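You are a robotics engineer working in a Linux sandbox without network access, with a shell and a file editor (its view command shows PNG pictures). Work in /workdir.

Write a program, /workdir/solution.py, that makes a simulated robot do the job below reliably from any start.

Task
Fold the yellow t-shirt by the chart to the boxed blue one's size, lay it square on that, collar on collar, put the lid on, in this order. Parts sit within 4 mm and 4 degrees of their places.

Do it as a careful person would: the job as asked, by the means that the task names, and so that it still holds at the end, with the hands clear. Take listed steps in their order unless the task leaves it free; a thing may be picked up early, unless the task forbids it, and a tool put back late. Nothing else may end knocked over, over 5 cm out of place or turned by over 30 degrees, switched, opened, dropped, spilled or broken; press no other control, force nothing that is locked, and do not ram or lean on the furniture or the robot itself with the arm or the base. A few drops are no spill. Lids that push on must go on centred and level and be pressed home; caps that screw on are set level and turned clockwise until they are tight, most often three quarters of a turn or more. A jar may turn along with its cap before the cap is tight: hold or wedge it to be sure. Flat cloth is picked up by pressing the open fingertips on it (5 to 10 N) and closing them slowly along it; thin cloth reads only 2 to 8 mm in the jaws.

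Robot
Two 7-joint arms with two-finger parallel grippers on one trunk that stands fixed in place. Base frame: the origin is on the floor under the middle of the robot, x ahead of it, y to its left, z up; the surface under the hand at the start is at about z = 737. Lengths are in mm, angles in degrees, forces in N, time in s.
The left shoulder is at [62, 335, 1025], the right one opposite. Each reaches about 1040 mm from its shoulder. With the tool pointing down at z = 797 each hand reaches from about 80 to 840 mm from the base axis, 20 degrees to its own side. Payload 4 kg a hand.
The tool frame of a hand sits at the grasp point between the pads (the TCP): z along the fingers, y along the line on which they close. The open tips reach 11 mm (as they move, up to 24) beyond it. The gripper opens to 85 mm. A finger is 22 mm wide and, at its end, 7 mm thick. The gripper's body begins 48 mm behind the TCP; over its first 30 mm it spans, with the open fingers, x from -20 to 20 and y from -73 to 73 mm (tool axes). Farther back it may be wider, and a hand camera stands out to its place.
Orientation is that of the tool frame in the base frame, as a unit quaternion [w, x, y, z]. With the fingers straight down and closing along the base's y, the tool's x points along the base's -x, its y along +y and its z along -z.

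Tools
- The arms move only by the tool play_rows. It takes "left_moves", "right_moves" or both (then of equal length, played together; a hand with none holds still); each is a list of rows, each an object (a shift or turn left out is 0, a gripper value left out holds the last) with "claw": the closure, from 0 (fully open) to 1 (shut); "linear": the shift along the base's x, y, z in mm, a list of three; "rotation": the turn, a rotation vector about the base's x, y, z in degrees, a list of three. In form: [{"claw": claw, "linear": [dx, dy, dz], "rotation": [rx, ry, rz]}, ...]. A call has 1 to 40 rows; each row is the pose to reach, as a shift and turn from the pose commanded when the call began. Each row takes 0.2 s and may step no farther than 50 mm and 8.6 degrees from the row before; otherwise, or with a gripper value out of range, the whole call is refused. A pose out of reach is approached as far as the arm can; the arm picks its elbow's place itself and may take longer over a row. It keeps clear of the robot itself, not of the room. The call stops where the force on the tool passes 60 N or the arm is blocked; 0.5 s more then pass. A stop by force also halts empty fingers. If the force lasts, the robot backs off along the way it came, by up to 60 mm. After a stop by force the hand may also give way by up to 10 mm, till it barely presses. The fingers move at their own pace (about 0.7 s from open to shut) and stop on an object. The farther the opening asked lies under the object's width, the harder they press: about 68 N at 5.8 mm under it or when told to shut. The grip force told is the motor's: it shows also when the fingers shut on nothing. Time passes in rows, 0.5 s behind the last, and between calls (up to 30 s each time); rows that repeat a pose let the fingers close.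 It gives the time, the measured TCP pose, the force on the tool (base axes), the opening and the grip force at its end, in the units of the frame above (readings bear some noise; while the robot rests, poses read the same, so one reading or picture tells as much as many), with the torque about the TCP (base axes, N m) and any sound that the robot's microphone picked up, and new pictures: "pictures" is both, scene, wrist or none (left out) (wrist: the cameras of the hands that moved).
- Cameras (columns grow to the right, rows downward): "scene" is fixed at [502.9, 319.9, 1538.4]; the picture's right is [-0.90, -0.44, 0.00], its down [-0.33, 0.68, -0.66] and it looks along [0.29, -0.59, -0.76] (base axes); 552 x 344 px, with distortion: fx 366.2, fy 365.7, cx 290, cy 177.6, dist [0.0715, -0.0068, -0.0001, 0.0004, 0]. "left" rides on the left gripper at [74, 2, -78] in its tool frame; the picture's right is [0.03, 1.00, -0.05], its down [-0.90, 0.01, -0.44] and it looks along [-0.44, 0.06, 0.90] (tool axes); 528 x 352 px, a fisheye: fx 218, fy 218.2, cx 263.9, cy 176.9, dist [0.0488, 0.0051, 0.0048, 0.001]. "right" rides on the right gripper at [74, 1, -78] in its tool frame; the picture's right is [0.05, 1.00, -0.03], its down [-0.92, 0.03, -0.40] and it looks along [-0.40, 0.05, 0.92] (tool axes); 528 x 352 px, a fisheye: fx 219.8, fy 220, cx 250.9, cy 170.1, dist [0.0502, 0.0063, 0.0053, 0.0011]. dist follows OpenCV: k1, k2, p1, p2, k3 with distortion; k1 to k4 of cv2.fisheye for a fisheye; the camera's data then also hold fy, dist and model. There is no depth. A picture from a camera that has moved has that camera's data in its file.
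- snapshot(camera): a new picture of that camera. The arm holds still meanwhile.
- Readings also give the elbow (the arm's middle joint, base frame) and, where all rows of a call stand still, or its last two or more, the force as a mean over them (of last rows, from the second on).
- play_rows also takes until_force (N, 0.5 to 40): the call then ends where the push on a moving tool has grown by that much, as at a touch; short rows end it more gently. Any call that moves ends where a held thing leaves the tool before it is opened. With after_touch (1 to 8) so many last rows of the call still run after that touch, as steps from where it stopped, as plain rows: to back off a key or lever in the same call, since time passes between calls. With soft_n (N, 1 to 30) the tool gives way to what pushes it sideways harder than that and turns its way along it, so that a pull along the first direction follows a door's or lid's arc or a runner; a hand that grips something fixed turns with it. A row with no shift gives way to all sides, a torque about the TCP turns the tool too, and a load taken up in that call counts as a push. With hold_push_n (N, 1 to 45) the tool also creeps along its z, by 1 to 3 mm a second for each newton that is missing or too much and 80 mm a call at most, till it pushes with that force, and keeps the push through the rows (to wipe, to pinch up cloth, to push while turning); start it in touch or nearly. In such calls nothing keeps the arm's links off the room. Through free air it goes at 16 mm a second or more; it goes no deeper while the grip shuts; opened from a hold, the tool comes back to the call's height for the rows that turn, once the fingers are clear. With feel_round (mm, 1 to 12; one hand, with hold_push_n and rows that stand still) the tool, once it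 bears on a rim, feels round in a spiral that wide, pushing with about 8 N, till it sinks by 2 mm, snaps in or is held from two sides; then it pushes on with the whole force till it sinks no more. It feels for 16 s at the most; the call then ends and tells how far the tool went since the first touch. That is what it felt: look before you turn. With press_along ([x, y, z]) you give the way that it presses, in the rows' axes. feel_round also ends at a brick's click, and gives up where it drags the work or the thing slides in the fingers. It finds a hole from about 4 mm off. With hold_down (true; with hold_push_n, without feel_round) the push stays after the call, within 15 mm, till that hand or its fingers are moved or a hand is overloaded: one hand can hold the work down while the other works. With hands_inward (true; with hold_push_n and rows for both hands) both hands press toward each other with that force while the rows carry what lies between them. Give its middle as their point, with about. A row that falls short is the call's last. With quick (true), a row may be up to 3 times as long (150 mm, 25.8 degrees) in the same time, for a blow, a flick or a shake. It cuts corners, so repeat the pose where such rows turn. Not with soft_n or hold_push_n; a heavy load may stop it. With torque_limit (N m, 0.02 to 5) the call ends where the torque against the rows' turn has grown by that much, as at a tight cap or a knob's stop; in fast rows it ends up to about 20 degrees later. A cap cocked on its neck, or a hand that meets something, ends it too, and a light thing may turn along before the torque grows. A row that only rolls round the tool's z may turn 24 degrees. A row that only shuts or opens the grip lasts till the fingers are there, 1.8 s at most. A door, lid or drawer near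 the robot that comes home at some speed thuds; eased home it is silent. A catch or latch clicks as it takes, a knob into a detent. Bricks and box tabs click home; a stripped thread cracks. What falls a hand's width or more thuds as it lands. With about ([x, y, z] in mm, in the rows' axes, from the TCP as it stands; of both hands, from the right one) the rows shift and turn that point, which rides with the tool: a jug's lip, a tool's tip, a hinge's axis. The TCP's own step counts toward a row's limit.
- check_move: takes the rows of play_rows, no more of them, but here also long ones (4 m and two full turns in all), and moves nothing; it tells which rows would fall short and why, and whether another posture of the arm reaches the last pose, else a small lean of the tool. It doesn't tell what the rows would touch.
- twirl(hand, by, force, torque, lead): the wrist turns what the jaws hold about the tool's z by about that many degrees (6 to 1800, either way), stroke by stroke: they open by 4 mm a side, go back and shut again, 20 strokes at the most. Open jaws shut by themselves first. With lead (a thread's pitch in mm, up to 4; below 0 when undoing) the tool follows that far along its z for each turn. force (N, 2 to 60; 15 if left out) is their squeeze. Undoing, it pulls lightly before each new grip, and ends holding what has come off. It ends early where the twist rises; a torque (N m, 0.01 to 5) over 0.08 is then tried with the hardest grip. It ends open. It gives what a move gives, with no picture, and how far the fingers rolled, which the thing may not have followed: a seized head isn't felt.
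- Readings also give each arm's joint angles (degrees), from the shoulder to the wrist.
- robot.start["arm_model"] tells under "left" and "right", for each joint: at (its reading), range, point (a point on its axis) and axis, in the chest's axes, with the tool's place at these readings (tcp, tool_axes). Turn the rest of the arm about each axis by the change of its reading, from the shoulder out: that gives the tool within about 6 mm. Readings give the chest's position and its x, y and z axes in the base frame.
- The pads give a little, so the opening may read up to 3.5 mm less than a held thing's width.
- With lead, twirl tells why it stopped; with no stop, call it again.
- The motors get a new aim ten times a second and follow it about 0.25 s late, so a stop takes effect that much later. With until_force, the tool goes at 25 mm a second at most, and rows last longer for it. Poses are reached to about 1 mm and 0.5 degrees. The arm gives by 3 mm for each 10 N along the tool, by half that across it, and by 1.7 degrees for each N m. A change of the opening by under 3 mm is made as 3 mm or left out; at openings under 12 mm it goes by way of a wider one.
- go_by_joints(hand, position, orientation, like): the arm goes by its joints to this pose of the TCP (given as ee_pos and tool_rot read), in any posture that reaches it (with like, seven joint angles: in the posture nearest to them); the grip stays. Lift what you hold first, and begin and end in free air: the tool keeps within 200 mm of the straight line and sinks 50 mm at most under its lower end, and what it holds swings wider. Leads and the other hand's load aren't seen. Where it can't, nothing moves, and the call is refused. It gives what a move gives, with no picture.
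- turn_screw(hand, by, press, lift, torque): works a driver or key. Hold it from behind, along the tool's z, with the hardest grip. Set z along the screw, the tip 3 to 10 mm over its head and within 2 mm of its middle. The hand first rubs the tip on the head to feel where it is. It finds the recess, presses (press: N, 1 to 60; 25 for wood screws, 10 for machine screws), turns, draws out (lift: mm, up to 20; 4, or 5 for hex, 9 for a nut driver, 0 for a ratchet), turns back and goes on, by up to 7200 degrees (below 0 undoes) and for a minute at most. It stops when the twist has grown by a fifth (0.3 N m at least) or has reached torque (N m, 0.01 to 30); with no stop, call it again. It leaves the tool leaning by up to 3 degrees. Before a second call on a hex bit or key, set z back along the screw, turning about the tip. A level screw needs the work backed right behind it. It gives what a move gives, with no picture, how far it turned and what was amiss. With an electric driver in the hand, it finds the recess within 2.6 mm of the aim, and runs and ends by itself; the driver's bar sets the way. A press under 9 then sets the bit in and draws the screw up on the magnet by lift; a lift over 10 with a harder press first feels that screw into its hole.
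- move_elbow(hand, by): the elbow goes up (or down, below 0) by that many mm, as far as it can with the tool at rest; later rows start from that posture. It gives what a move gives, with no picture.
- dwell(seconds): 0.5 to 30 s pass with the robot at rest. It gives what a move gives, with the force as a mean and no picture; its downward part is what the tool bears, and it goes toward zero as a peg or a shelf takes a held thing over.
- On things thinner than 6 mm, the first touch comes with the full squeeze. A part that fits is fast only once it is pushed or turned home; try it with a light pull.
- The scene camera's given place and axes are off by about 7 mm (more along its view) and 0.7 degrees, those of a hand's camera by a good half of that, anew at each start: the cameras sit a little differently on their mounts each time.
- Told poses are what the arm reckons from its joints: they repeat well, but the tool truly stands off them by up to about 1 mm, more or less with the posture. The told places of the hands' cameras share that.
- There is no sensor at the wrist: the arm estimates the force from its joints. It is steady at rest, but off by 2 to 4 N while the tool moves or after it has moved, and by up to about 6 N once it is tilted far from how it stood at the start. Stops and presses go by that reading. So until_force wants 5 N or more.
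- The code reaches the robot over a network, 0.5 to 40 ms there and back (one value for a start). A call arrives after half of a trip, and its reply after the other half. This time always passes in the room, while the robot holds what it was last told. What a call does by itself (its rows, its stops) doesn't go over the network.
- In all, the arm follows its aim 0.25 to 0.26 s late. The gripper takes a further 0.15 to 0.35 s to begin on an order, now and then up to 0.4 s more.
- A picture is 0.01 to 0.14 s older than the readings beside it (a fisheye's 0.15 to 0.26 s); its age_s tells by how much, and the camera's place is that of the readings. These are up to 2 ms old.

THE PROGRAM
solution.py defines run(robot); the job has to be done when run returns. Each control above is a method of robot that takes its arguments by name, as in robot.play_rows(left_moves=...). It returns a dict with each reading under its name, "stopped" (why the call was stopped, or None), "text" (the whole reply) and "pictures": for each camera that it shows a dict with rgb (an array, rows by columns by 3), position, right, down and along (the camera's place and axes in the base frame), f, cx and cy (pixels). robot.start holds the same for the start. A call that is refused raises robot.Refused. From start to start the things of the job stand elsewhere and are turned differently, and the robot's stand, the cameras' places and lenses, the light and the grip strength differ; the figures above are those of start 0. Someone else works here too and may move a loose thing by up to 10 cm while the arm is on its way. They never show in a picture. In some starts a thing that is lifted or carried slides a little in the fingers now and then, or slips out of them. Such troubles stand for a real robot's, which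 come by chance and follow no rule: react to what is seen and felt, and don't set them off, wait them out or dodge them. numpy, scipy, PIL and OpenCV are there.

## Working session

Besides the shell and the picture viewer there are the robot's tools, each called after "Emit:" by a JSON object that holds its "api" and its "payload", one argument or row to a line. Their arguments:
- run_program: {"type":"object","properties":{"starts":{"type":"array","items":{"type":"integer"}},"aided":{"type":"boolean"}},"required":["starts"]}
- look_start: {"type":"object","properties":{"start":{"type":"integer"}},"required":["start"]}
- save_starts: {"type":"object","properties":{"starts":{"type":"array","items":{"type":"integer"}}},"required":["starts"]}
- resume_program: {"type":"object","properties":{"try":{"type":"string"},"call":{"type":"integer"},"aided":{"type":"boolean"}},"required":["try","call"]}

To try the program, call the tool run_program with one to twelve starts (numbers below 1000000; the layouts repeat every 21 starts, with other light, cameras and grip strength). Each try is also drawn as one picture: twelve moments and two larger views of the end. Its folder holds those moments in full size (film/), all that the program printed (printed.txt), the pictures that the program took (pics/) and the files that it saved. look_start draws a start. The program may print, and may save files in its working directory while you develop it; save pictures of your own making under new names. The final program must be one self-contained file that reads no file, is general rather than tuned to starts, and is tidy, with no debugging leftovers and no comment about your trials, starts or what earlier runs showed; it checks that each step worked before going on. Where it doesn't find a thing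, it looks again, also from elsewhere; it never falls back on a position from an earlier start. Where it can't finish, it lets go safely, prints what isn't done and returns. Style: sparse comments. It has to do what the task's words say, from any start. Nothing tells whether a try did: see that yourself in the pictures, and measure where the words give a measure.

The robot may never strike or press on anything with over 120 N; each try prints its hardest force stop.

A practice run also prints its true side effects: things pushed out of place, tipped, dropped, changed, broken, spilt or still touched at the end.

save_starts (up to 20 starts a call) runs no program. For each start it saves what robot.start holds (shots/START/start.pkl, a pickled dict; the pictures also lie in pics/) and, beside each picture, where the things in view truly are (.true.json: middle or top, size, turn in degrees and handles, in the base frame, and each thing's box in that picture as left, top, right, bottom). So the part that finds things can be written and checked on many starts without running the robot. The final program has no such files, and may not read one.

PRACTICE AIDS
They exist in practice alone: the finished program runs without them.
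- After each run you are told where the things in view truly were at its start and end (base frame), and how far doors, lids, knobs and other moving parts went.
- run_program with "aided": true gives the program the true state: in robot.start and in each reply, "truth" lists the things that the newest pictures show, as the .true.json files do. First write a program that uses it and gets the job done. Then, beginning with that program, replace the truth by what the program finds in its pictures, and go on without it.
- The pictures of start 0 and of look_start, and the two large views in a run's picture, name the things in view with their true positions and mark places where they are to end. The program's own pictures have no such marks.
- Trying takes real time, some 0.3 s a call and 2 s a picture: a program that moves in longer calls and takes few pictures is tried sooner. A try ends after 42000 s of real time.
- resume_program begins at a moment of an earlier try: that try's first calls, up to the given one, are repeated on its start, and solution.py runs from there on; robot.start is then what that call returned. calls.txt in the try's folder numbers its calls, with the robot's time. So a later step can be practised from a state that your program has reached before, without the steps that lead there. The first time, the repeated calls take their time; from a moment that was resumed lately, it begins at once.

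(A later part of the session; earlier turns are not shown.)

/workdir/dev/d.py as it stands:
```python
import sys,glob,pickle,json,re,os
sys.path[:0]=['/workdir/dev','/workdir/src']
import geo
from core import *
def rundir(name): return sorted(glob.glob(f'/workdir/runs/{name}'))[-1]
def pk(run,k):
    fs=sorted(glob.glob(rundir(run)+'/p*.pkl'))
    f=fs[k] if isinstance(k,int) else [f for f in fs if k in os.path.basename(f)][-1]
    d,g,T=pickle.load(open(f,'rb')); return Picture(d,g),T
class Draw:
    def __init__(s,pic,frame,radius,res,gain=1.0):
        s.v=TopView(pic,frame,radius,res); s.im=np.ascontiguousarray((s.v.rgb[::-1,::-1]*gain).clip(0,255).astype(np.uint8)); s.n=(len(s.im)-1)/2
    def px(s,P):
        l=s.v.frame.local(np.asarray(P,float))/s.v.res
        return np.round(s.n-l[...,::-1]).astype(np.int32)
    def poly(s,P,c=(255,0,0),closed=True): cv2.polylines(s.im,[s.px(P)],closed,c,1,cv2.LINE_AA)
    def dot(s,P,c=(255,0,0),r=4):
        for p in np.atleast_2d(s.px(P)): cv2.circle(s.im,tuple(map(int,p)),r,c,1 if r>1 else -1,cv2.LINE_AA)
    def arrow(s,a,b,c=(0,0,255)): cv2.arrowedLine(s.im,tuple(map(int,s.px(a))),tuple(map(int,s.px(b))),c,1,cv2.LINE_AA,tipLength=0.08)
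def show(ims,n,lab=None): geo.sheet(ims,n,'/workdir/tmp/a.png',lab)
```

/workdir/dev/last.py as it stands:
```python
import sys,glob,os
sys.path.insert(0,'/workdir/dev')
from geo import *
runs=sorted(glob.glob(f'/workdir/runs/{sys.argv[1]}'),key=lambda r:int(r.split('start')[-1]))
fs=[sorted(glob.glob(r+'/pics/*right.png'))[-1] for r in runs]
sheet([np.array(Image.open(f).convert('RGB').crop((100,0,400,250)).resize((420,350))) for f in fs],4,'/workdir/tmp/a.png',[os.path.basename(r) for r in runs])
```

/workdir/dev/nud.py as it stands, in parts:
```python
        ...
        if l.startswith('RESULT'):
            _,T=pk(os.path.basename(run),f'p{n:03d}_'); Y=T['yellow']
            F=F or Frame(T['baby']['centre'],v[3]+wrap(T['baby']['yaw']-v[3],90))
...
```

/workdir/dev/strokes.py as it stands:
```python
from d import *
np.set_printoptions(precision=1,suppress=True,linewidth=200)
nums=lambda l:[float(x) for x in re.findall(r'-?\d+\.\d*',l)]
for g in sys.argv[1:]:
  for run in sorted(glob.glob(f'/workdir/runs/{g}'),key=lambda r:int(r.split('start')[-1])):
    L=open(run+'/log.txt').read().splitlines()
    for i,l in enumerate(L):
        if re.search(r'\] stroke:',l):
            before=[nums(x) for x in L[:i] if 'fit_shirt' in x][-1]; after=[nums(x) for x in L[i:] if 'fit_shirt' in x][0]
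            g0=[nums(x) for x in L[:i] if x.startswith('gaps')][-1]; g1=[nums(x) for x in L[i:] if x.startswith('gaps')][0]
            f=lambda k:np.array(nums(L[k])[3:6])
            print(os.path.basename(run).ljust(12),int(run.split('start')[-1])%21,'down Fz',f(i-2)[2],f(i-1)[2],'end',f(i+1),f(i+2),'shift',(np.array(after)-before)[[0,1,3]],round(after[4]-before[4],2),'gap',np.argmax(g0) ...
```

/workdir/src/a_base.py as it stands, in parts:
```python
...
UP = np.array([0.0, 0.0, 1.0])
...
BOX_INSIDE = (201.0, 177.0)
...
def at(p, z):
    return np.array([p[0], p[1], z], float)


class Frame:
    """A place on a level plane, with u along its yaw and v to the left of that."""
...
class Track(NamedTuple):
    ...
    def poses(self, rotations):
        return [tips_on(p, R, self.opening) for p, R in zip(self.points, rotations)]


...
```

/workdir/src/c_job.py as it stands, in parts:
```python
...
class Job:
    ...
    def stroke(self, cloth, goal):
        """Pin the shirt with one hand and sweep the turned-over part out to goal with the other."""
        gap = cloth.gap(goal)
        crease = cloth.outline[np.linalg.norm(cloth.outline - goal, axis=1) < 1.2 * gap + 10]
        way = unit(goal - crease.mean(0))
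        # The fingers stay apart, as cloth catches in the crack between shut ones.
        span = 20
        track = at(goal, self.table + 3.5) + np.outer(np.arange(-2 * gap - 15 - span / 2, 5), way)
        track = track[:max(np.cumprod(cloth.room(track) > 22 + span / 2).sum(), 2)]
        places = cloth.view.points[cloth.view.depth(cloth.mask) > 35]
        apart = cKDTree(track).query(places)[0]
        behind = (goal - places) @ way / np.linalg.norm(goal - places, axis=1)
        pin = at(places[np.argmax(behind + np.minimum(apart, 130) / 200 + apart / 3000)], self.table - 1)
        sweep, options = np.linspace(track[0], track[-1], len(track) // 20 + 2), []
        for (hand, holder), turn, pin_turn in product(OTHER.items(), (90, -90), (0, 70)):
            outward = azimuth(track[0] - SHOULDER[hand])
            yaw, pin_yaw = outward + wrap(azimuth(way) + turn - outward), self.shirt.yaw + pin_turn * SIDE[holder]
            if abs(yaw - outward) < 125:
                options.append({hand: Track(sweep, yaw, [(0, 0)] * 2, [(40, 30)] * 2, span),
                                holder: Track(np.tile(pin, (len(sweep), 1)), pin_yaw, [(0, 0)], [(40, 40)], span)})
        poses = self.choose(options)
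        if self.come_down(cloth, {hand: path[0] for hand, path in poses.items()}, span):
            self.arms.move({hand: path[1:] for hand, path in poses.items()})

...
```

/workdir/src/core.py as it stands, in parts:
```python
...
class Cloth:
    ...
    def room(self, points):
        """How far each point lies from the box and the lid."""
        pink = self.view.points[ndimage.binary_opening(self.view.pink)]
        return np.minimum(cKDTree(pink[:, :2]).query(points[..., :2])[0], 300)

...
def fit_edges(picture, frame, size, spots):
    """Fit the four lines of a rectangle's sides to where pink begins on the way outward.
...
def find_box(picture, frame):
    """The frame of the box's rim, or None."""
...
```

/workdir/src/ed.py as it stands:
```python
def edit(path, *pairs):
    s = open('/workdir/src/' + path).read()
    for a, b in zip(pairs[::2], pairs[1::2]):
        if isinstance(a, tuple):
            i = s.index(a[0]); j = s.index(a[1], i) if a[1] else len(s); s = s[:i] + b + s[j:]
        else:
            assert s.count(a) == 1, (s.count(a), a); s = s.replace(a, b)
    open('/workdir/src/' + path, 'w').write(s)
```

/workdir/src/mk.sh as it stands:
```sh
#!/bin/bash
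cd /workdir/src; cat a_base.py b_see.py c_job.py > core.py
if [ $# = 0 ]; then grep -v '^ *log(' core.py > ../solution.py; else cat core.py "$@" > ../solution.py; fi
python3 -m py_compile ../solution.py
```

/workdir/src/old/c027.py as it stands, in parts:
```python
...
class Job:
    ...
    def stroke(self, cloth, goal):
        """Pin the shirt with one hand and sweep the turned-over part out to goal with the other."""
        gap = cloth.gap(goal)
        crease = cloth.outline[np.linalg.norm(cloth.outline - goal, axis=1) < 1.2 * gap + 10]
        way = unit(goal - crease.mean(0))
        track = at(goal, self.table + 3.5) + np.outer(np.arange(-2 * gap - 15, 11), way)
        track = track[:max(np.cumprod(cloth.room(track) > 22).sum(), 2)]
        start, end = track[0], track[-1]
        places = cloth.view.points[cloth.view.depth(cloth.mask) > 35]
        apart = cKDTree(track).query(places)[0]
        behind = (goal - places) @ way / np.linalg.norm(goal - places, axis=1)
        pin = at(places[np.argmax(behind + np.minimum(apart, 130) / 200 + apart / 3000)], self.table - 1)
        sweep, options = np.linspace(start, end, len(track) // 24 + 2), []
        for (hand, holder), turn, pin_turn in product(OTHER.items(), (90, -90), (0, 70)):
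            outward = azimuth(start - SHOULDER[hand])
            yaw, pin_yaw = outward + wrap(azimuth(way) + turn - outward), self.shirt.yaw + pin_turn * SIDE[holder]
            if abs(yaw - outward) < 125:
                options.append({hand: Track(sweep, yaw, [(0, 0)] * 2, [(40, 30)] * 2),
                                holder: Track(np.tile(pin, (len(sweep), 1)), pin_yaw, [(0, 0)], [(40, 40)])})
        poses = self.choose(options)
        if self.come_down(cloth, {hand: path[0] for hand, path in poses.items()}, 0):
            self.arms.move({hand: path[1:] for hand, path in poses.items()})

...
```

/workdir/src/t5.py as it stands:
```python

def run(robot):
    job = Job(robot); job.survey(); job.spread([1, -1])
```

Emit:
{"api": "run_program", "payload": {
  "starts": [43,22,48,27,26,44,32,57,39,31,41,59],
  "aided": true
}}

```text
start 43: the program ran to its end; ended at 65 s after 42 calls; force stops 0; side effects: none; picture: runs/033_start43/film.png
truly, at the start (base frame, mm): yellow baby t-shirt middle [722.0, -58.0, 745.0], its own corners (two of the hem, then the upper outer ends) [[508.0, -138.0, 744.0], [691.0, -34.0, 767.0], [851.0, 131.0, 745.0], [752.0, -275.0, 744.0]], the middle of its top edge [873.0, -89.0, 743.0], 94% lying open; white bow lid middle [684.0, -649.0, 792.0], turned -117.0 degrees; folded blue baby t-shirt middle [593.0, -373.0, 758.0]; baby gift box middle [595.0, -372.0, 761.0], turned -101.0 degrees
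truly, at the end (base frame, mm): yellow baby t-shirt middle [711.0, -49.0, 744.0], its own corners (two of the hem, then the upper outer ends) [[513.0, -126.0, 751.0], [572.0, 114.0, 743.0], [832.0, 133.0, 747.0], [746.0, -269.0, 745.0]], the middle of its top edge [865.0, -86.0, 743.0], 100% lying open; white bow lid middle [684.0, -649.0, 792.0], turned -117.0 degrees; folded blue baby t-shirt middle [593.0, -373.0, 758.0]

start 22: the program ran to its end; ended at 66 s after 42 calls; force stops 0; side effects: none; picture: runs/033_start22/film.png
truly, at the start (base frame, mm): yellow baby t-shirt middle [722.0, -58.0, 745.0], its own corners (two of the hem, then the upper outer ends) [[508.0, -138.0, 744.0], [691.0, -34.0, 767.0], [851.0, 131.0, 745.0], [752.0, -275.0, 744.0]], the middle of its top edge [873.0, -89.0, 743.0], 94% lying open; white bow lid middle [684.0, -649.0, 792.0], turned -117.0 degrees; folded blue baby t-shirt middle [593.0, -373.0, 758.0]; baby gift box middle [595.0, -372.0, 761.0], turned -101.0 degrees
truly, at the end (base frame, mm): yellow baby t-shirt middle [716.0, -51.0, 744.0], its own corners (two of the hem, then the upper outer ends) [[507.0, -138.0, 743.0], [572.0, 121.0, 749.0], [851.0, 131.0, 744.0], [752.0, -275.0, 744.0]], the middle of its top edge [872.0, -89.0, 743.0], 100% lying open; white bow lid middle [684.0, -649.0, 792.0], turned -117.0 degrees; folded blue baby t-shirt middle [593.0, -373.0, 758.0]

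start 48: the program crashed; ended at 174 s after 120 calls; force stops 0; side effects: none; picture: runs/033_start48/film.png
truly, at the start (base frame, mm): yellow baby t-shirt middle [718.0, 85.0, 746.0], its own corners (two of the hem, then the upper outer ends) [[524.0, -30.0, 744.0], [618.0, 137.0, 765.0], [807.0, 291.0, 743.0], [790.0, -125.0, 745.0]], the middle of its top edge [872.0, 80.0, 744.0], 95% lying open; white bow lid middle [670.0, -517.0, 793.0], turned -76.0 degrees
truly, at the end (base frame, mm): yellow baby t-shirt middle [809.0, 50.0, 765.0], its own corners (two of the hem, then the upper outer ends) [[827.0, 166.0, 775.0], [860.0, -15.0, 802.0], [889.0, 20.0, 744.0], [804.0, 71.0, 743.0]], the middle of its top edge [770.0, 2.0, 750.0], 28% lying open; white bow lid middle [670.0, -517.0, 793.0], turned -76.0 degrees; folded blue baby t-shirt middle [681.0, -263.0, 759.0]; baby gift box middle [683.0, -262.0, 762.0], turned -93.0 degrees
Traceback (most recent call last):
  File "solution.py", line 1160, in run
    job = Job(robot); job.survey(); job.spread([1, -1])
                                    ~~~~~~~~~~^^^^^^^^^
  File "solution.py", line 1149, in w
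    try: r = fn(*a, **k)
             ~~^^^^^^^^^
  File "solution.py", line 822, in spread
    raise Trouble("the t-shirt would not lie flat")
<run_path>.Trouble: the t-shirt would not lie flat

start 27: the program crashed; ended at 201 s after 143 calls; force stops 2, the hardest at 86 N; side effects: none; picture: runs/033_start27/film.png
truly, at the start (base frame, mm): yellow baby t-shirt middle [718.0, 85.0, 746.0], its own corners (two of the hem, then the upper outer ends) [[524.0, -30.0, 744.0], [618.0, 137.0, 765.0], [807.0, 291.0, 743.0], [790.0, -125.0, 745.0]], the middle of its top edge [872.0, 80.0, 744.0], 95% lying open; white bow lid middle [670.0, -517.0, 793.0], turned -76.0 degrees
truly, at the end (base frame, mm): yellow baby t-shirt middle [898.0, -45.0, 769.0], its own corners (two of the hem, then the upper outer ends) [[918.0, -163.0, 744.0], [838.0, -64.0, 767.0], [904.0, 58.0, 743.0], [888.0, -38.0, 743.0]], the middle of its top edge [956.0, -38.0, 762.0], 27% lying open; white bow lid middle [670.0, -517.0, 793.0], turned -76.0 degrees; folded blue baby t-shirt middle [681.0, -263.0, 759.0]; baby gift box middle [683.0, -262.0, 762.0], turned -93.0 degrees
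Traceback (most recent call last):
  File "solution.py", line 1160, in run
    job = Job(robot); job.survey(); job.spread([1, -1])
                                    ~~~~~~~~~~^^^^^^^^^
  File "solution.py", line 1149, in w
    try: r = fn(*a, **k)
             ~~^^^^^^^^^
  File "solution.py", line 822, in spread
    raise Trouble("the t-shirt would not lie flat")
<run_path>.Trouble: the t-shirt would not lie flat

start 26: the program ran to its end; ended at 71 s after 44 calls; force stops 0; side effects: none; picture: runs/033_start26/film.png
truly, at the start (base frame, mm): yellow baby t-shirt middle [719.0, 60.0, 735.0], its own corners (two of the hem, then the upper outer ends) [[693.0, 41.0, 746.0], [541.0, 200.0, 739.0], [817.0, 257.0, 733.0], [781.0, -159.0, 733.0]], the middle of its top edge [871.0, 43.0, 733.0], 93% lying open; white bow lid middle [650.0, -555.0, 780.0], turned -108.0 degrees; folded blue baby t-shirt middle [677.0, -297.0, 747.0]; baby gift box middle [679.0, -297.0, 750.0], turned -106.0 degrees
truly, at the end (base frame, mm): yellow baby t-shirt middle [711.0, 56.0, 733.0], its own corners (two of the hem, then the upper outer ends) [[518.0, -61.0, 738.0], [541.0, 205.0, 738.0], [817.0, 256.0, 734.0], [779.0, -160.0, 734.0]], the middle of its top edge [871.0, 42.0, 733.0], 100% lying open; white bow lid middle [650.0, -555.0, 780.0], turned -108.0 degrees; folded blue baby t-shirt middle [677.0, -297.0, 747.0]; baby gift box middle [679.0, -297.0, 750.0], turned -106.0 degrees

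start 44: the program ran to its end; ended at 69 s after 42 calls; force stops 0; side effects: none; picture: runs/033_start44/film.png
truly, at the start (base frame, mm): yellow baby t-shirt middle [742.0, 72.0, 738.0], its own corners (two of the hem, then the upper outer ends) [[558.0, -49.0, 736.0], [572.0, 220.0, 738.0], [856.0, 256.0, 737.0], [829.0, -127.0, 736.0]], the middle of its top edge [877.0, 37.0, 736.0], 96% lying open; white bow lid middle [703.0, -567.0, 787.0], turned -81.0 degrees
truly, at the end (base frame, mm): yellow baby t-shirt middle [745.0, 74.0, 737.0], its own corners (two of the hem, then the upper outer ends) [[557.0, -49.0, 736.0], [573.0, 220.0, 739.0], [850.0, 270.0, 737.0], [823.0, -133.0, 736.0]], the middle of its top edge [902.0, 57.0, 736.0], 100% lying open; white bow lid middle [703.0, -567.0, 787.0], turned -81.0 degrees

start 32: the program ran to its end; ended at 69 s after 45 calls; force stops 0; side effects: none; picture: runs/033_start32/film.png
truly, at the start (base frame, mm): yellow baby t-shirt middle [671.0, -281.0, 743.0], its own corners (two of the hem, then the upper outer ends) [[604.0, -247.0, 749.0], [586.0, -71.0, 744.0], [853.0, -155.0, 740.0], [623.0, -503.0, 742.0]], the middle of its top edge [800.0, -370.0, 741.0], 97% lying open; white bow lid middle [310.0, -735.0, 788.0], turned -126.0 degrees; folded blue baby t-shirt middle [436.0, -544.0, 755.0]; baby gift box middle [438.0, -544.0, 758.0], turned -131.0 degrees
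truly, at the end (base frame, mm): yellow baby t-shirt middle [663.0, -282.0, 741.0], its own corners (two of the hem, then the upper outer ends) [[437.0, -297.0, 742.0], [583.0, -75.0, 742.0], [851.0, -154.0, 741.0], [623.0, -504.0, 741.0]], the middle of its top edge [796.0, -369.0, 741.0], 100% lying open; white bow lid middle [310.0, -735.0, 788.0], turned -126.0 degrees; folded blue baby t-shirt middle [436.0, -544.0, 755.0]; baby gift box middle [438.0, -544.0, 758.0], turned -131.0 degrees

start 57: the program ran to its end; ended at 80 s after 53 calls; force stops 0; side effects: none; picture: runs/033_start57/film.png
truly, at the start (base frame, mm): yellow baby t-shirt middle [705.0, 144.0, 735.0], its own corners (two of the hem, then the upper outer ends) [[534.0, -3.0, 733.0], [518.0, 266.0, 736.0], [787.0, 347.0, 734.0], [822.0, -30.0, 734.0]], the middle of its top edge [854.0, 142.0, 736.0], 98% lying open; white bow lid middle [735.0, -464.0, 784.0], turned -76.0 degrees
truly, at the end (base frame, mm): yellow baby t-shirt middle [709.0, 144.0, 734.0], its own corners (two of the hem, then the upper outer ends) [[542.0, 4.0, 741.0], [520.0, 263.0, 737.0], [781.0, 347.0, 734.0], [820.0, -38.0, 733.0]], the middle of its top edge [865.0, 148.0, 733.0], 98% lying open; white bow lid middle [735.0, -464.0, 784.0], turned -76.0 degrees; folded blue baby t-shirt middle [693.0, -225.0, 748.0]; baby gift box middle [694.0, -223.0, 752.0], turned -76.0 degrees

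start 39: the program ran to its end; ended at 63 s after 42 calls; force stops 0; side effects: none; picture: runs/033_start39/film.png
truly, at the start (base frame, mm): yellow baby t-shirt middle [727.0, -61.0, 749.0], its own corners (two of the hem, then the upper outer ends) [[676.0, -111.0, 770.0], [571.0, 93.0, 761.0], [851.0, 122.0, 748.0], [755.0, -284.0, 746.0]], the middle of its top edge [874.0, -98.0, 747.0], 92% lying open; white bow lid middle [570.0, -663.0, 796.0], turned -95.0 degrees; folded blue baby t-shirt middle [567.0, -365.0, 762.0]; baby gift box middle [569.0, -365.0, 765.0], turned -106.0 degrees
truly, at the end (base frame, mm): yellow baby t-shirt middle [718.0, -63.0, 748.0], its own corners (two of the hem, then the upper outer ends) [[513.0, -150.0, 747.0], [566.0, 92.0, 756.0], [847.0, 122.0, 748.0], [757.0, -284.0, 747.0]], the middle of its top edge [874.0, -97.0, 747.0], 100% lying open; white bow lid middle [570.0, -663.0, 796.0], turned -95.0 degrees; folded blue baby t-shirt middle [567.0, -365.0, 762.0]; baby gift box middle [569.0, -365.0, 765.0], turned -106.0 degrees

start 31: the program ran to its end; ended at 64 s after 42 calls; force stops 0; side effects: none; picture: runs/033_start31/film.png
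truly, at the start (base frame, mm): yellow baby t-shirt middle [702.0, 106.0, 737.0], its own corners (two of the hem, then the upper outer ends) [[520.0, -21.0, 735.0], [525.0, 248.0, 739.0], [760.0, 186.0, 766.0], [790.0, -96.0, 736.0]], the middle of its top edge [863.0, 110.0, 735.0], 97% lying open; white bow lid middle [758.0, -484.0, 786.0], turned -102.0 degrees; folded blue baby t-shirt middle [646.0, -237.0, 750.0]; baby gift box middle [648.0, -236.0, 754.0], turned -89.0 degrees
truly, at the end (base frame, mm): yellow baby t-shirt middle [703.0, 117.0, 736.0], its own corners (two of the hem, then the upper outer ends) [[525.0, -15.0, 735.0], [531.0, 254.0, 736.0], [782.0, 325.0, 738.0], [789.0, -91.0, 736.0]], the middle of its top edge [853.0, 119.0, 735.0], 100% lying open; white bow lid middle [758.0, -484.0, 786.0], turned -102.0 degrees; folded blue baby t-shirt middle [646.0, -237.0, 750.0]; baby gift box middle [648.0, -236.0, 754.0], turned -89.0 degrees

start 41: the program ran to its end; ended at 67 s after 44 calls; force stops 0; side effects: none; picture: runs/033_start41/film.png
truly, at the start (base frame, mm): yellow baby t-shirt middle [643.0, -275.0, 751.0], its own corners (two of the hem, then the upper outer ends) [[425.0, -286.0, 749.0], [572.0, -61.0, 752.0], [671.0, -210.0, 761.0], [612.0, -495.0, 750.0]], the middle of its top edge [784.0, -356.0, 749.0], 92% lying open; white bow lid middle [277.0, -769.0, 799.0], turned -159.0 degrees; folded blue baby t-shirt middle [456.0, -555.0, 764.0]; baby gift box middle [458.0, -555.0, 768.0], turned -121.0 degrees
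truly, at the end (base frame, mm): yellow baby t-shirt middle [652.0, -264.0, 750.0], its own corners (two of the hem, then the upper outer ends) [[428.0, -286.0, 751.0], [570.0, -62.0, 755.0], [812.0, -126.0, 764.0], [621.0, -486.0, 752.0]], the middle of its top edge [789.0, -341.0, 749.0], 100% lying open; white bow lid middle [277.0, -769.0, 799.0], turned -159.0 degrees; folded blue baby t-shirt middle [456.0, -555.0, 764.0]; baby gift box middle [458.0, -555.0, 768.0], turned -121.0 degrees

start 59: the program ran to its end; ended at 61 s after 42 calls; force stops 0; side effects: none; picture: runs/033_start59/film.png
truly, at the start (base frame, mm): yellow baby t-shirt middle [732.0, -78.0, 751.0], its own corners (two of the hem, then the upper outer ends) [[522.0, -161.0, 750.0], [592.0, 99.0, 752.0], [873.0, 99.0, 751.0], [771.0, -263.0, 759.0]], the middle of its top edge [885.0, -122.0, 750.0], 100% lying open; white bow lid middle [630.0, -701.0, 800.0], turned -98.0 degrees
truly, at the end (base frame, mm): yellow baby t-shirt middle [730.0, -94.0, 751.0], its own corners (two of the hem, then the upper outer ends) [[528.0, -179.0, 750.0], [599.0, 80.0, 750.0], [860.0, 81.0, 760.0], [764.0, -296.0, 751.0]], the middle of its top edge [871.0, -136.0, 750.0], 96% lying open; white bow lid middle [630.0, -701.0, 800.0], turned -98.0 degrees; folded blue baby t-shirt middle [589.0, -412.0, 764.0]; baby gift box middle [591.0, -411.0, 768.0], turned -114.0 degrees
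```

```bash
cd /workdir; python3 dev/strokes.py '033_*'; python3 dev/last.py '033_*'; grep -h "^calib" runs/0{24,25,26,27,30,32,33}_*/log.txt | awk '{print $NF}' | tr -d '[]' | sort -n | tail -12
```

```text
033_start22  1 down Fz 0.8 1.3 end [-1.2 -1.4 -0.3] [1.3 0.3 1.7] shift [-0.1  0.   0.2] 0.0 gap 0 108.6 -> 4 3.5
033_start26  5 down Fz 4.3 0.4 end [2.3 0.5 4.6] [0.9 1.3 0.6] shift [-0.8  0.4 -0.2] 0.0 gap 4 105.3 -> 0 2.5
033_start27  6 down Fz 0.2 3.5 end [ 3.1 -4.7  1. ] [-3.5  2.2  4.3] shift [ 223.9 -202.8   19.4] 0.01 gap 0 88.3 -> 7 170.1
033_start27  6 down Fz 2.1 1.1 end [] [-1.3 -0.2  0.7] shift [ 52.  -53.8  13.4] 0.01 gap 7 170.1 -> 7 183.2
033_start27  6 down Fz 4.2 0.4 end [] [-1.3  0.   2.2] shift [ 78.1 -10.8  16.1] -0.03 gap 7 180.0 -> 6 214.2
033_start31  10 down Fz 1.7 3.0 end [-0.9 -0.5 -0.1] [-0.3 -0.5  2.9] shift [ 6.2  0.1 -0.5] -0.04 gap 2 64.9 -> 3 8.3
033_start32  11 down Fz 1.2 -0.4 end [-1.8 -1.6  0.5] [-0.6  0.7  0.2] shift [-1.1 -2.3  0.1] -0.01 gap 4 88.2 -> 0 3.7
033_start39  18 down Fz 4.5 -0.8 end [-0.2 -0.9  4.9] [-0.4  1.1 -0.1] shift [ 2.3 -4.4  0.7] -0.01 gap 4 94.0 -> 0 9.2
033_start41  20 down Fz 1.8 5.4 end [ 5.4 -2.8  2.7] [1.2 1.2 5.5] shift [0.1 0.5 1.8] -0.01 gap 2 67.6 -> 3 6.2
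033_start43  1 down Fz 0.8 1.2 end [ 0.8 -1.1  0.8] [0.  0.9 1.9] shift [-0.7 -5.9  0.9] -0.02 gap 0 107.9 -> 4 10.9
033_start44  2 down Fz 0.1 2.9 end [-1.5  1.1 -0.7] [-0.6  1.1  2.6] shift [-0.1  0.6 -2.3] 0.0 gap 7 36.0 -> 6 6.5
033_start48  6 down Fz -0.4 2.9 end [ 3.7 -2.2 -1.1] [-3.5  1.3  4.5] shift [ 74.7  54.5 -19.6] 0.0 gap 0 86.9 -> 0 255.7
033_start48  6 down Fz 2.0 -0.1 end [-2.  -0.7  1.5] [-3.4 -3.8  4.2] shift [126.8 -33.3  14.7] 0.03 gap 0 255.7 -> 3 216.0
033_start57  15 down Fz 0.8 3.1 end [-3.4  1.7 -1.6] [-0.6  2.2  3.3] shift [ 4.5 -0.3  3.5] -0.02 gap 7 36.7 -> 2 16.4
033_start57  15 down Fz -0.1 2.7 end [-3.   1.5  0.1] [0.4 0.4 2.9] shift [ 3.7  0.8 -1.6] -0.02 gap 2 16.4 -> 6 9.7
033_start59  17 down Fz 3.7 0.3 end [-1.4 -1.   3.5] [ 0.8 -0.3  0.8] shift [  7.1 -12.9   0. ] -0.05 gap 6 11.4 -> 7 6.4
0.1
0.1
0.1
0.1
0.2
0.2
0.3
0.3
0.5
13.4
14.6
42.3
```

View /workdir/tmp/a.png

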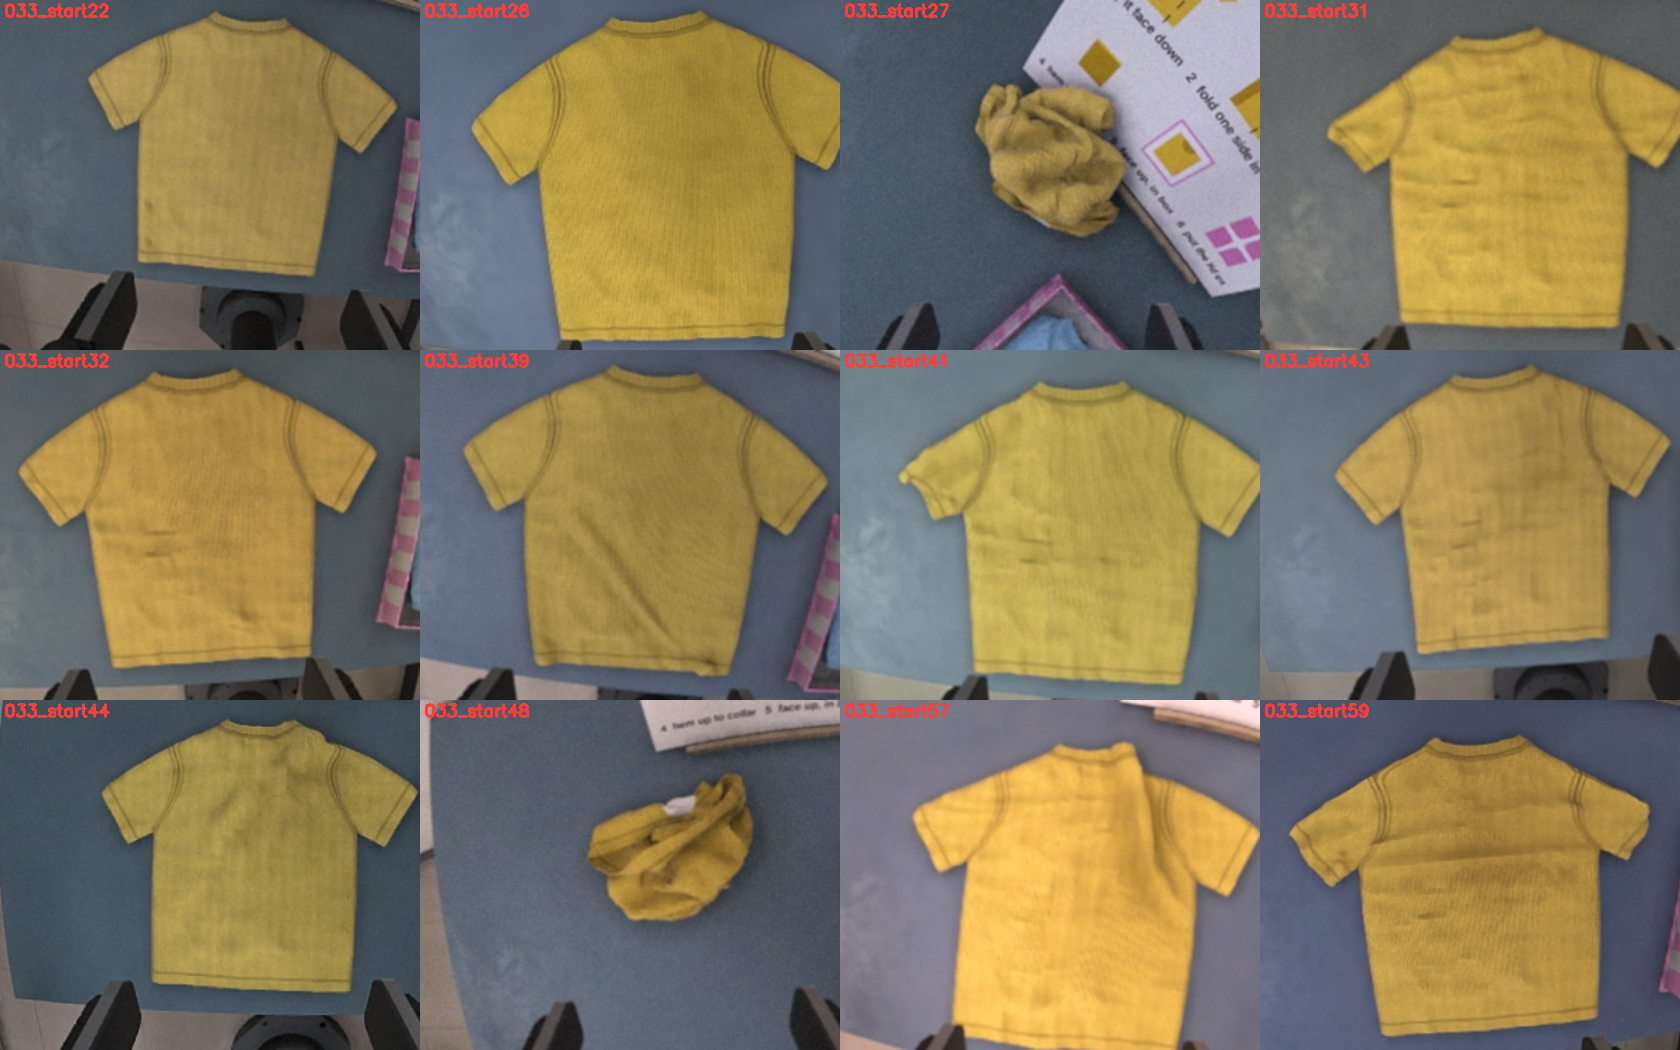

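```bash
cd /workdir/src; cp old/a027.py a_base.py; cat > /tmp/e.py <<'EOF'
import sys; sys.path.insert(0,'/workdir/src')
from ed import edit
edit('c_job.py',
("        # The fingers stay apart", "        places = cloth.view.points"),
'''        track = at(goal, self.table + 3.5) + np.outer(np.arange(-2 * gap - 15, -0.55 * gap), way)
        track = track[:max(np.cumprod(cloth.room(track) > 22).sum(), 2)]
''',
"[(40, 30)] * 2, span),", "[(40, 30)] * 2),", "[(0, 0)], [(40, 40)], span)", "[(0, 0)], [(40, 40)])",
"in poses.items()}, span):", "in poses.items()}, 0):",
"        sweep, options = np.linspace(track[0], track[-1], len(track) // 20 + 2), []\n",
'''        # Cloth that is let go taut springs away, so the sweep ends short of the goal and backs off as it rises.
        back = track[-1] - np.outer((8, 25, 40), way) + np.outer((10, 22, 50), UP)
        sweep, options = np.vstack([np.linspace(track[0], track[-1], len(track) // 20 + 2), back]), []
''')
EOF
python3 /tmp/e.py; ./mk.sh dbg.py t5.py; cd ..; python3 - <<'EOF'
import sys; sys.path.insert(0,'/workdir/dev')
from d import *
ims=[];lab=[]
for n in (16,22,25,28,31,37):
    pic,T=pk('032_start28',f'p{n:03d}_'); F=Frame([397,-583,784.5],-36.6)
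    D=Draw(pic,F,140,0.8,1.6); b=find_box(pic,F)
    box,size,sup=fit_edges(pic,b,BOX_INSIDE,np.arange(16,73,8)); print(n,b.origin,size,sup)
    D.poly(b(np.array([1,1,-1,-1])*size[0]/2,np.array([1,-1,-1,1])*size[1]/2),(0,255,0)); ims.append(D.im); lab.append(str(n))
    ims.append(np.repeat((D.v.pinkness[::-1,::-1,None]*600).clip(0,255).astype(np.uint8),3,2)); lab.append('')
show(ims,4,lab)
EOF
```

```text
16 [ 397.82294661 -578.1315613   784.5       ] [206.19869361 181.57455014] 1.0
22 [ 400.50733009 -582.3132837   784.5       ] [202.88123323 178.55055889] 1.0
25 [ 397.30831121 -577.44400567  784.5       ] [202.72828469 178.78262831] 1.0
28 [ 387.5149634 -585.8442642  784.5      ] [202.95397023 195.2770311 ] 0.8125
31 [ 397.25009046 -577.74113307  784.5       ] [202.24947101 178.54306114] 1.0
37 [ 397.16913462 -577.76328545  784.5       ] [202.78925124 178.87885855] 1.0
```

View /workdir/tmp/a.png

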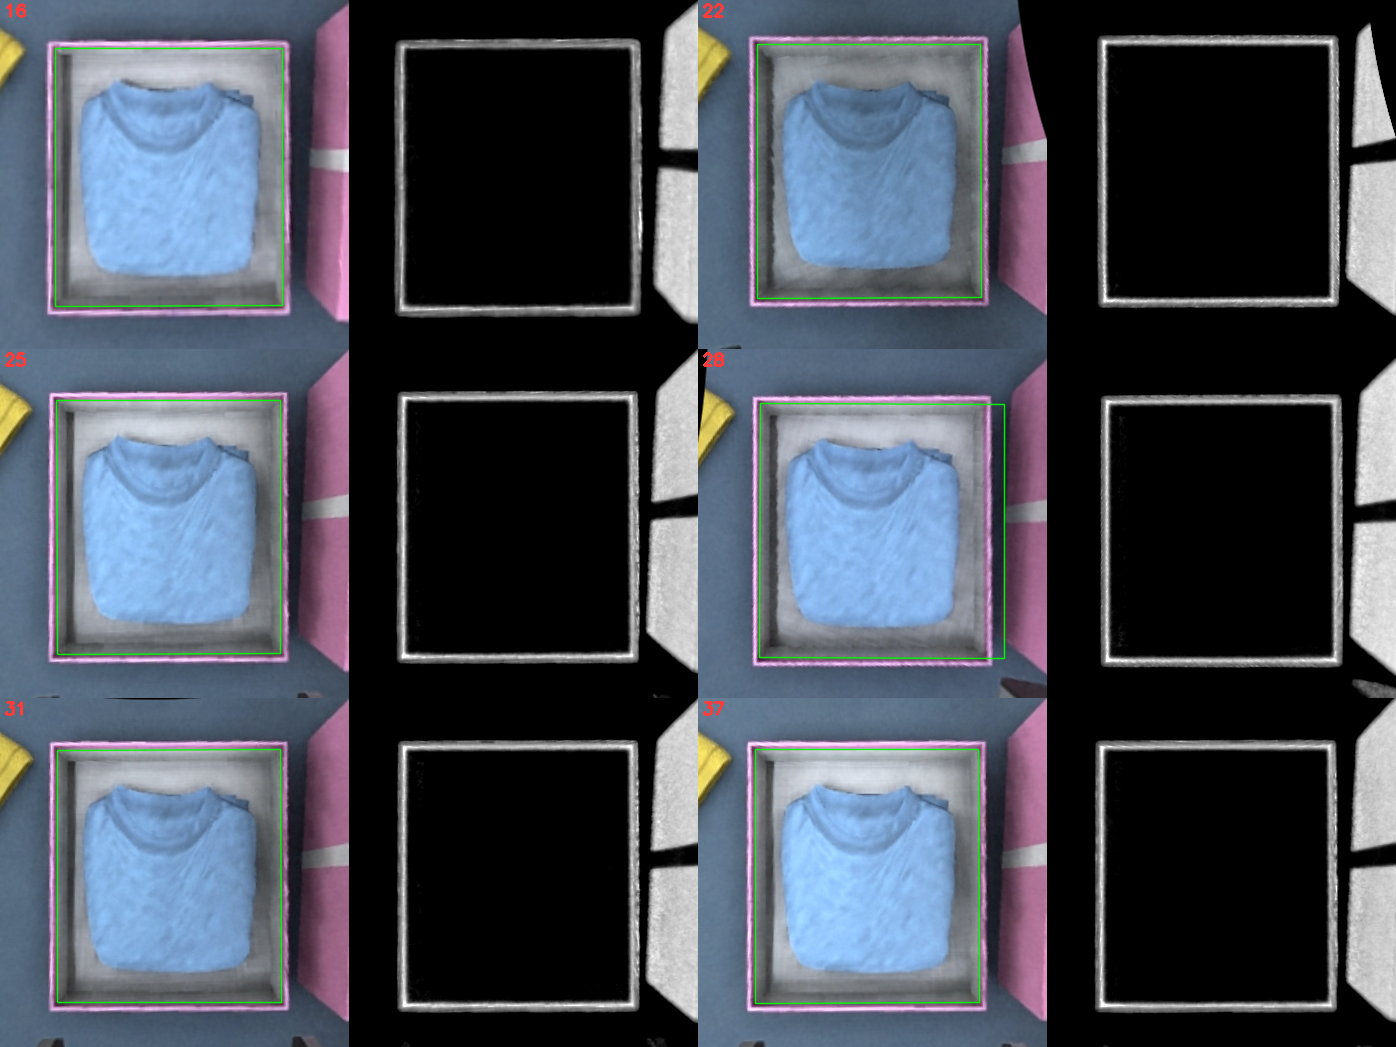

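Emit:
{"api": "run_program", "payload": {
  "starts": [43,34,48,27,26,44,32,57,39,31,41,59],
  "aided": true
}}

```text
start 43: the program ran to its end; ended at 66 s after 42 calls; force stops 0; side effects: none; picture: runs/034_start43/film.png
truly, at the start (base frame, mm): yellow baby t-shirt middle [722.0, -58.0, 745.0], its own corners (two of the hem, then the upper outer ends) [[508.0, -138.0, 744.0], [691.0, -34.0, 767.0], [851.0, 131.0, 745.0], [752.0, -275.0, 744.0]], the middle of its top edge [873.0, -89.0, 743.0], 94% lying open; white bow lid middle [684.0, -649.0, 792.0], turned -117.0 degrees; folded blue baby t-shirt middle [593.0, -373.0, 758.0]; baby gift box middle [595.0, -372.0, 761.0], turned -101.0 degrees
truly, at the end (base frame, mm): yellow baby t-shirt middle [717.0, -51.0, 744.0], its own corners (two of the hem, then the upper outer ends) [[508.0, -138.0, 744.0], [577.0, 112.0, 751.0], [851.0, 131.0, 745.0], [753.0, -275.0, 745.0]], the middle of its top edge [873.0, -89.0, 743.0], 100% lying open; white bow lid middle [684.0, -649.0, 792.0], turned -117.0 degrees; folded blue baby t-shirt middle [593.0, -373.0, 758.0]

start 34: the program ran to its end; ended at 68 s after 42 calls; force stops 0; side effects: none; picture: runs/034_start34/film.png
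truly, at the start (base frame, mm): yellow baby t-shirt middle [733.0, -98.0, 749.0], its own corners (two of the hem, then the upper outer ends) [[606.0, -91.0, 754.0], [584.0, 70.0, 750.0], [864.0, 83.0, 748.0], [768.0, -323.0, 748.0]], the middle of its top edge [888.0, -137.0, 747.0], 100% lying open; white bow lid middle [529.0, -688.0, 795.0], turned -103.0 degrees; folded blue baby t-shirt middle [657.0, -458.0, 762.0]; baby gift box middle [659.0, -457.0, 765.0], turned -99.0 degrees
truly, at the end (base frame, mm): yellow baby t-shirt middle [730.0, -101.0, 748.0], its own corners (two of the hem, then the upper outer ends) [[526.0, -192.0, 753.0], [582.0, 67.0, 750.0], [862.0, 84.0, 748.0], [768.0, -323.0, 747.0]], the middle of its top edge [887.0, -136.0, 747.0], 100% lying open; white bow lid middle [529.0, -688.0, 795.0], turned -103.0 degrees

start 48: the program ran to its end; ended at 64 s after 42 calls; force stops 0; side effects: none; picture: runs/034_start48/film.png
truly, at the start (base frame, mm): yellow baby t-shirt middle [718.0, 85.0, 746.0], its own corners (two of the hem, then the upper outer ends) [[524.0, -30.0, 744.0], [618.0, 137.0, 765.0], [807.0, 291.0, 743.0], [790.0, -125.0, 745.0]], the middle of its top edge [872.0, 80.0, 744.0], 95% lying open; white bow lid middle [670.0, -517.0, 793.0], turned -76.0 degrees
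truly, at the end (base frame, mm): yellow baby t-shirt middle [712.0, 88.0, 745.0], its own corners (two of the hem, then the upper outer ends) [[524.0, -35.0, 744.0], [539.0, 211.0, 747.0], [807.0, 292.0, 746.0], [790.0, -125.0, 746.0]], the middle of its top edge [872.0, 81.0, 744.0], 100% lying open; white bow lid middle [670.0, -517.0, 793.0], turned -76.0 degrees; folded blue baby t-shirt middle [681.0, -263.0, 759.0]

start 27: the program ran to its end; ended at 65 s after 42 calls; force stops 0; side effects: none; picture: runs/034_start27/film.png
truly, at the start (base frame, mm): yellow baby t-shirt middle [718.0, 85.0, 746.0], its own corners (two of the hem, then the upper outer ends) [[524.0, -30.0, 744.0], [618.0, 137.0, 765.0], [807.0, 291.0, 743.0], [790.0, -125.0, 745.0]], the middle of its top edge [872.0, 80.0, 744.0], 95% lying open; white bow lid middle [670.0, -517.0, 793.0], turned -76.0 degrees
truly, at the end (base frame, mm): yellow baby t-shirt middle [711.0, 89.0, 745.0], its own corners (two of the hem, then the upper outer ends) [[524.0, -33.0, 744.0], [539.0, 206.0, 744.0], [806.0, 292.0, 744.0], [789.0, -123.0, 745.0]], the middle of its top edge [871.0, 80.0, 744.0], 100% lying open; white bow lid middle [670.0, -517.0, 793.0], turned -76.0 degrees; folded blue baby t-shirt middle [681.0, -263.0, 759.0]; baby gift box middle [683.0, -262.0, 762.0], turned -93.0 degrees

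start 26: the program ran to its end; ended at 71 s after 44 calls; force stops 0; side effects: none; picture: runs/034_start26/film.png
truly, at the start (base frame, mm): yellow baby t-shirt middle [719.0, 60.0, 735.0], its own corners (two of the hem, then the upper outer ends) [[693.0, 41.0, 746.0], [541.0, 200.0, 739.0], [817.0, 257.0, 733.0], [781.0, -159.0, 733.0]], the middle of its top edge [871.0, 43.0, 733.0], 93% lying open; white bow lid middle [650.0, -555.0, 780.0], turned -108.0 degrees; folded blue baby t-shirt middle [677.0, -297.0, 747.0]; baby gift box middle [679.0, -297.0, 750.0], turned -106.0 degrees
truly, at the end (base frame, mm): yellow baby t-shirt middle [712.0, 56.0, 734.0], its own corners (two of the hem, then the upper outer ends) [[523.0, -53.0, 744.0], [542.0, 203.0, 737.0], [817.0, 257.0, 733.0], [780.0, -159.0, 734.0]], the middle of its top edge [871.0, 43.0, 733.0], 100% lying open; white bow lid middle [650.0, -555.0, 780.0], turned -108.0 degrees; folded blue baby t-shirt middle [677.0, -297.0, 747.0]; baby gift box middle [679.0, -297.0, 750.0], turned -106.0 degrees

start 44: the program ran to its end; ended at 64 s after 42 calls; force stops 0; side effects: none; picture: runs/034_start44/film.png
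truly, at the start (base frame, mm): yellow baby t-shirt middle [742.0, 72.0, 738.0], its own corners (two of the hem, then the upper outer ends) [[558.0, -49.0, 736.0], [572.0, 220.0, 738.0], [856.0, 256.0, 737.0], [829.0, -127.0, 736.0]], the middle of its top edge [877.0, 37.0, 736.0], 96% lying open; white bow lid middle [703.0, -567.0, 787.0], turned -81.0 degrees
truly, at the end (base frame, mm): yellow baby t-shirt middle [745.0, 74.0, 737.0], its own corners (two of the hem, then the upper outer ends) [[557.0, -49.0, 736.0], [572.0, 220.0, 739.0], [849.0, 271.0, 737.0], [824.0, -132.0, 736.0]], the middle of its top edge [900.0, 57.0, 736.0], 100% lying open; white bow lid middle [703.0, -567.0, 787.0], turned -81.0 degrees

start 32: the program ran to its end; ended at 69 s after 45 calls; force stops 0; side effects: none; picture: runs/034_start32/film.png
truly, at the start (base frame, mm): yellow baby t-shirt middle [671.0, -281.0, 743.0], its own corners (two of the hem, then the upper outer ends) [[604.0, -247.0, 749.0], [586.0, -71.0, 744.0], [853.0, -155.0, 740.0], [623.0, -503.0, 742.0]], the middle of its top edge [800.0, -370.0, 741.0], 97% lying open; white bow lid middle [310.0, -735.0, 788.0], turned -126.0 degrees; folded blue baby t-shirt middle [436.0, -544.0, 755.0]; baby gift box middle [438.0, -544.0, 758.0], turned -131.0 degrees
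truly, at the end (base frame, mm): yellow baby t-shirt middle [661.0, -282.0, 741.0], its own corners (two of the hem, then the upper outer ends) [[461.0, -280.0, 757.0], [581.0, -77.0, 743.0], [849.0, -154.0, 741.0], [623.0, -503.0, 741.0]], the middle of its top edge [794.0, -365.0, 741.0], 100% lying open; white bow lid middle [310.0, -735.0, 788.0], turned -126.0 degrees; folded blue baby t-shirt middle [436.0, -544.0, 755.0]; baby gift box middle [438.0, -544.0, 758.0], turned -131.0 degrees

start 57: the program ran to its end; ended at 68 s after 42 calls; force stops 0; side effects: none; picture: runs/034_start57/film.png
truly, at the start (base frame, mm): yellow baby t-shirt middle [705.0, 144.0, 735.0], its own corners (two of the hem, then the upper outer ends) [[534.0, -3.0, 733.0], [518.0, 266.0, 736.0], [787.0, 347.0, 734.0], [822.0, -30.0, 734.0]], the middle of its top edge [854.0, 142.0, 736.0], 98% lying open; white bow lid middle [735.0, -464.0, 784.0], turned -76.0 degrees
truly, at the end (base frame, mm): yellow baby t-shirt middle [707.0, 144.0, 734.0], its own corners (two of the hem, then the upper outer ends) [[537.0, -3.0, 735.0], [516.0, 264.0, 735.0], [782.0, 352.0, 733.0], [817.0, -41.0, 733.0]], the middle of its top edge [865.0, 152.0, 733.0], 100% lying open; white bow lid middle [735.0, -464.0, 784.0], turned -76.0 degrees; folded blue baby t-shirt middle [693.0, -225.0, 748.0]; baby gift box middle [694.0, -223.0, 752.0], turned -76.0 degrees

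start 39: the program ran to its end; ended at 63 s after 42 calls; force stops 0; side effects: none; picture: runs/034_start39/film.png
truly, at the start (base frame, mm): yellow baby t-shirt middle [727.0, -61.0, 749.0], its own corners (two of the hem, then the upper outer ends) [[676.0, -111.0, 770.0], [571.0, 93.0, 761.0], [851.0, 122.0, 748.0], [755.0, -284.0, 746.0]], the middle of its top edge [874.0, -98.0, 747.0], 92% lying open; white bow lid middle [570.0, -663.0, 796.0], turned -95.0 degrees; folded blue baby t-shirt middle [567.0, -365.0, 762.0]; baby gift box middle [569.0, -365.0, 765.0], turned -106.0 degrees
truly, at the end (base frame, mm): yellow baby t-shirt middle [718.0, -62.0, 747.0], its own corners (two of the hem, then the upper outer ends) [[519.0, -145.0, 760.0], [570.0, 104.0, 755.0], [850.0, 122.0, 748.0], [756.0, -284.0, 747.0]], the middle of its top edge [874.0, -98.0, 747.0], 100% lying open; white bow lid middle [570.0, -663.0, 796.0], turned -95.0 degrees; folded blue baby t-shirt middle [567.0, -365.0, 762.0]; baby gift box middle [569.0, -365.0, 765.0], turned -106.0 degrees

start 31: the program ran to its end; ended at 78 s after 53 calls; force stops 0; side effects: none; picture: runs/034_start31/film.png
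truly, at the start (base frame, mm): yellow baby t-shirt middle [702.0, 106.0, 737.0], its own corners (two of the hem, then the upper outer ends) [[520.0, -21.0, 735.0], [525.0, 248.0, 739.0], [760.0, 186.0, 766.0], [790.0, -96.0, 736.0]], the middle of its top edge [863.0, 110.0, 735.0], 97% lying open; white bow lid middle [758.0, -484.0, 786.0], turned -102.0 degrees; folded blue baby t-shirt middle [646.0, -237.0, 750.0]; baby gift box middle [648.0, -236.0, 754.0], turned -89.0 degrees
truly, at the end (base frame, mm): yellow baby t-shirt middle [705.0, 117.0, 736.0], its own corners (two of the hem, then the upper outer ends) [[526.0, -13.0, 735.0], [533.0, 256.0, 736.0], [789.0, 317.0, 738.0], [784.0, -93.0, 735.0]], the middle of its top edge [859.0, 114.0, 735.0], 100% lying open; white bow lid middle [758.0, -484.0, 786.0], turned -102.0 degrees; folded blue baby t-shirt middle [646.0, -237.0, 750.0]; baby gift box middle [648.0, -236.0, 754.0], turned -89.0 degrees

start 41: the program ran to its end; ended at 65 s after 42 calls; force stops 0; side effects: none; picture: runs/034_start41/film.png
truly, at the start (base frame, mm): yellow baby t-shirt middle [643.0, -275.0, 751.0], its own corners (two of the hem, then the upper outer ends) [[425.0, -286.0, 749.0], [572.0, -61.0, 752.0], [671.0, -210.0, 761.0], [612.0, -495.0, 750.0]], the middle of its top edge [784.0, -356.0, 749.0], 92% lying open; white bow lid middle [277.0, -769.0, 799.0], turned -159.0 degrees; folded blue baby t-shirt middle [456.0, -555.0, 764.0]; baby gift box middle [458.0, -555.0, 768.0], turned -121.0 degrees
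truly, at the end (base frame, mm): yellow baby t-shirt middle [649.0, -269.0, 750.0], its own corners (two of the hem, then the upper outer ends) [[424.0, -284.0, 750.0], [569.0, -58.0, 752.0], [825.0, -141.0, 765.0], [610.0, -491.0, 751.0]], the middle of its top edge [785.0, -355.0, 749.0], 100% lying open; white bow lid middle [277.0, -769.0, 799.0], turned -159.0 degrees; folded blue baby t-shirt middle [456.0, -555.0, 764.0]; baby gift box middle [458.0, -555.0, 768.0], turned -121.0 degrees

start 59: the program ran to its end; ended at 64 s after 42 calls; force stops 0; side effects: none; picture: runs/034_start59/film.png
truly, at the start (base frame, mm): yellow baby t-shirt middle [732.0, -78.0, 751.0], its own corners (two of the hem, then the upper outer ends) [[522.0, -161.0, 750.0], [592.0, 99.0, 752.0], [873.0, 99.0, 751.0], [771.0, -263.0, 759.0]], the middle of its top edge [885.0, -122.0, 750.0], 100% lying open; white bow lid middle [630.0, -701.0, 800.0], turned -98.0 degrees
truly, at the end (base frame, mm): yellow baby t-shirt middle [732.0, -81.0, 750.0], its own corners (two of the hem, then the upper outer ends) [[525.0, -166.0, 750.0], [594.0, 94.0, 750.0], [869.0, 98.0, 750.0], [763.0, -288.0, 755.0]], the middle of its top edge [882.0, -123.0, 750.0], 100% lying open; white bow lid middle [630.0, -701.0, 800.0], turned -98.0 degrees; folded blue baby t-shirt middle [589.0, -412.0, 764.0]; baby gift box middle [591.0, -411.0, 768.0], turned -114.0 degrees
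```

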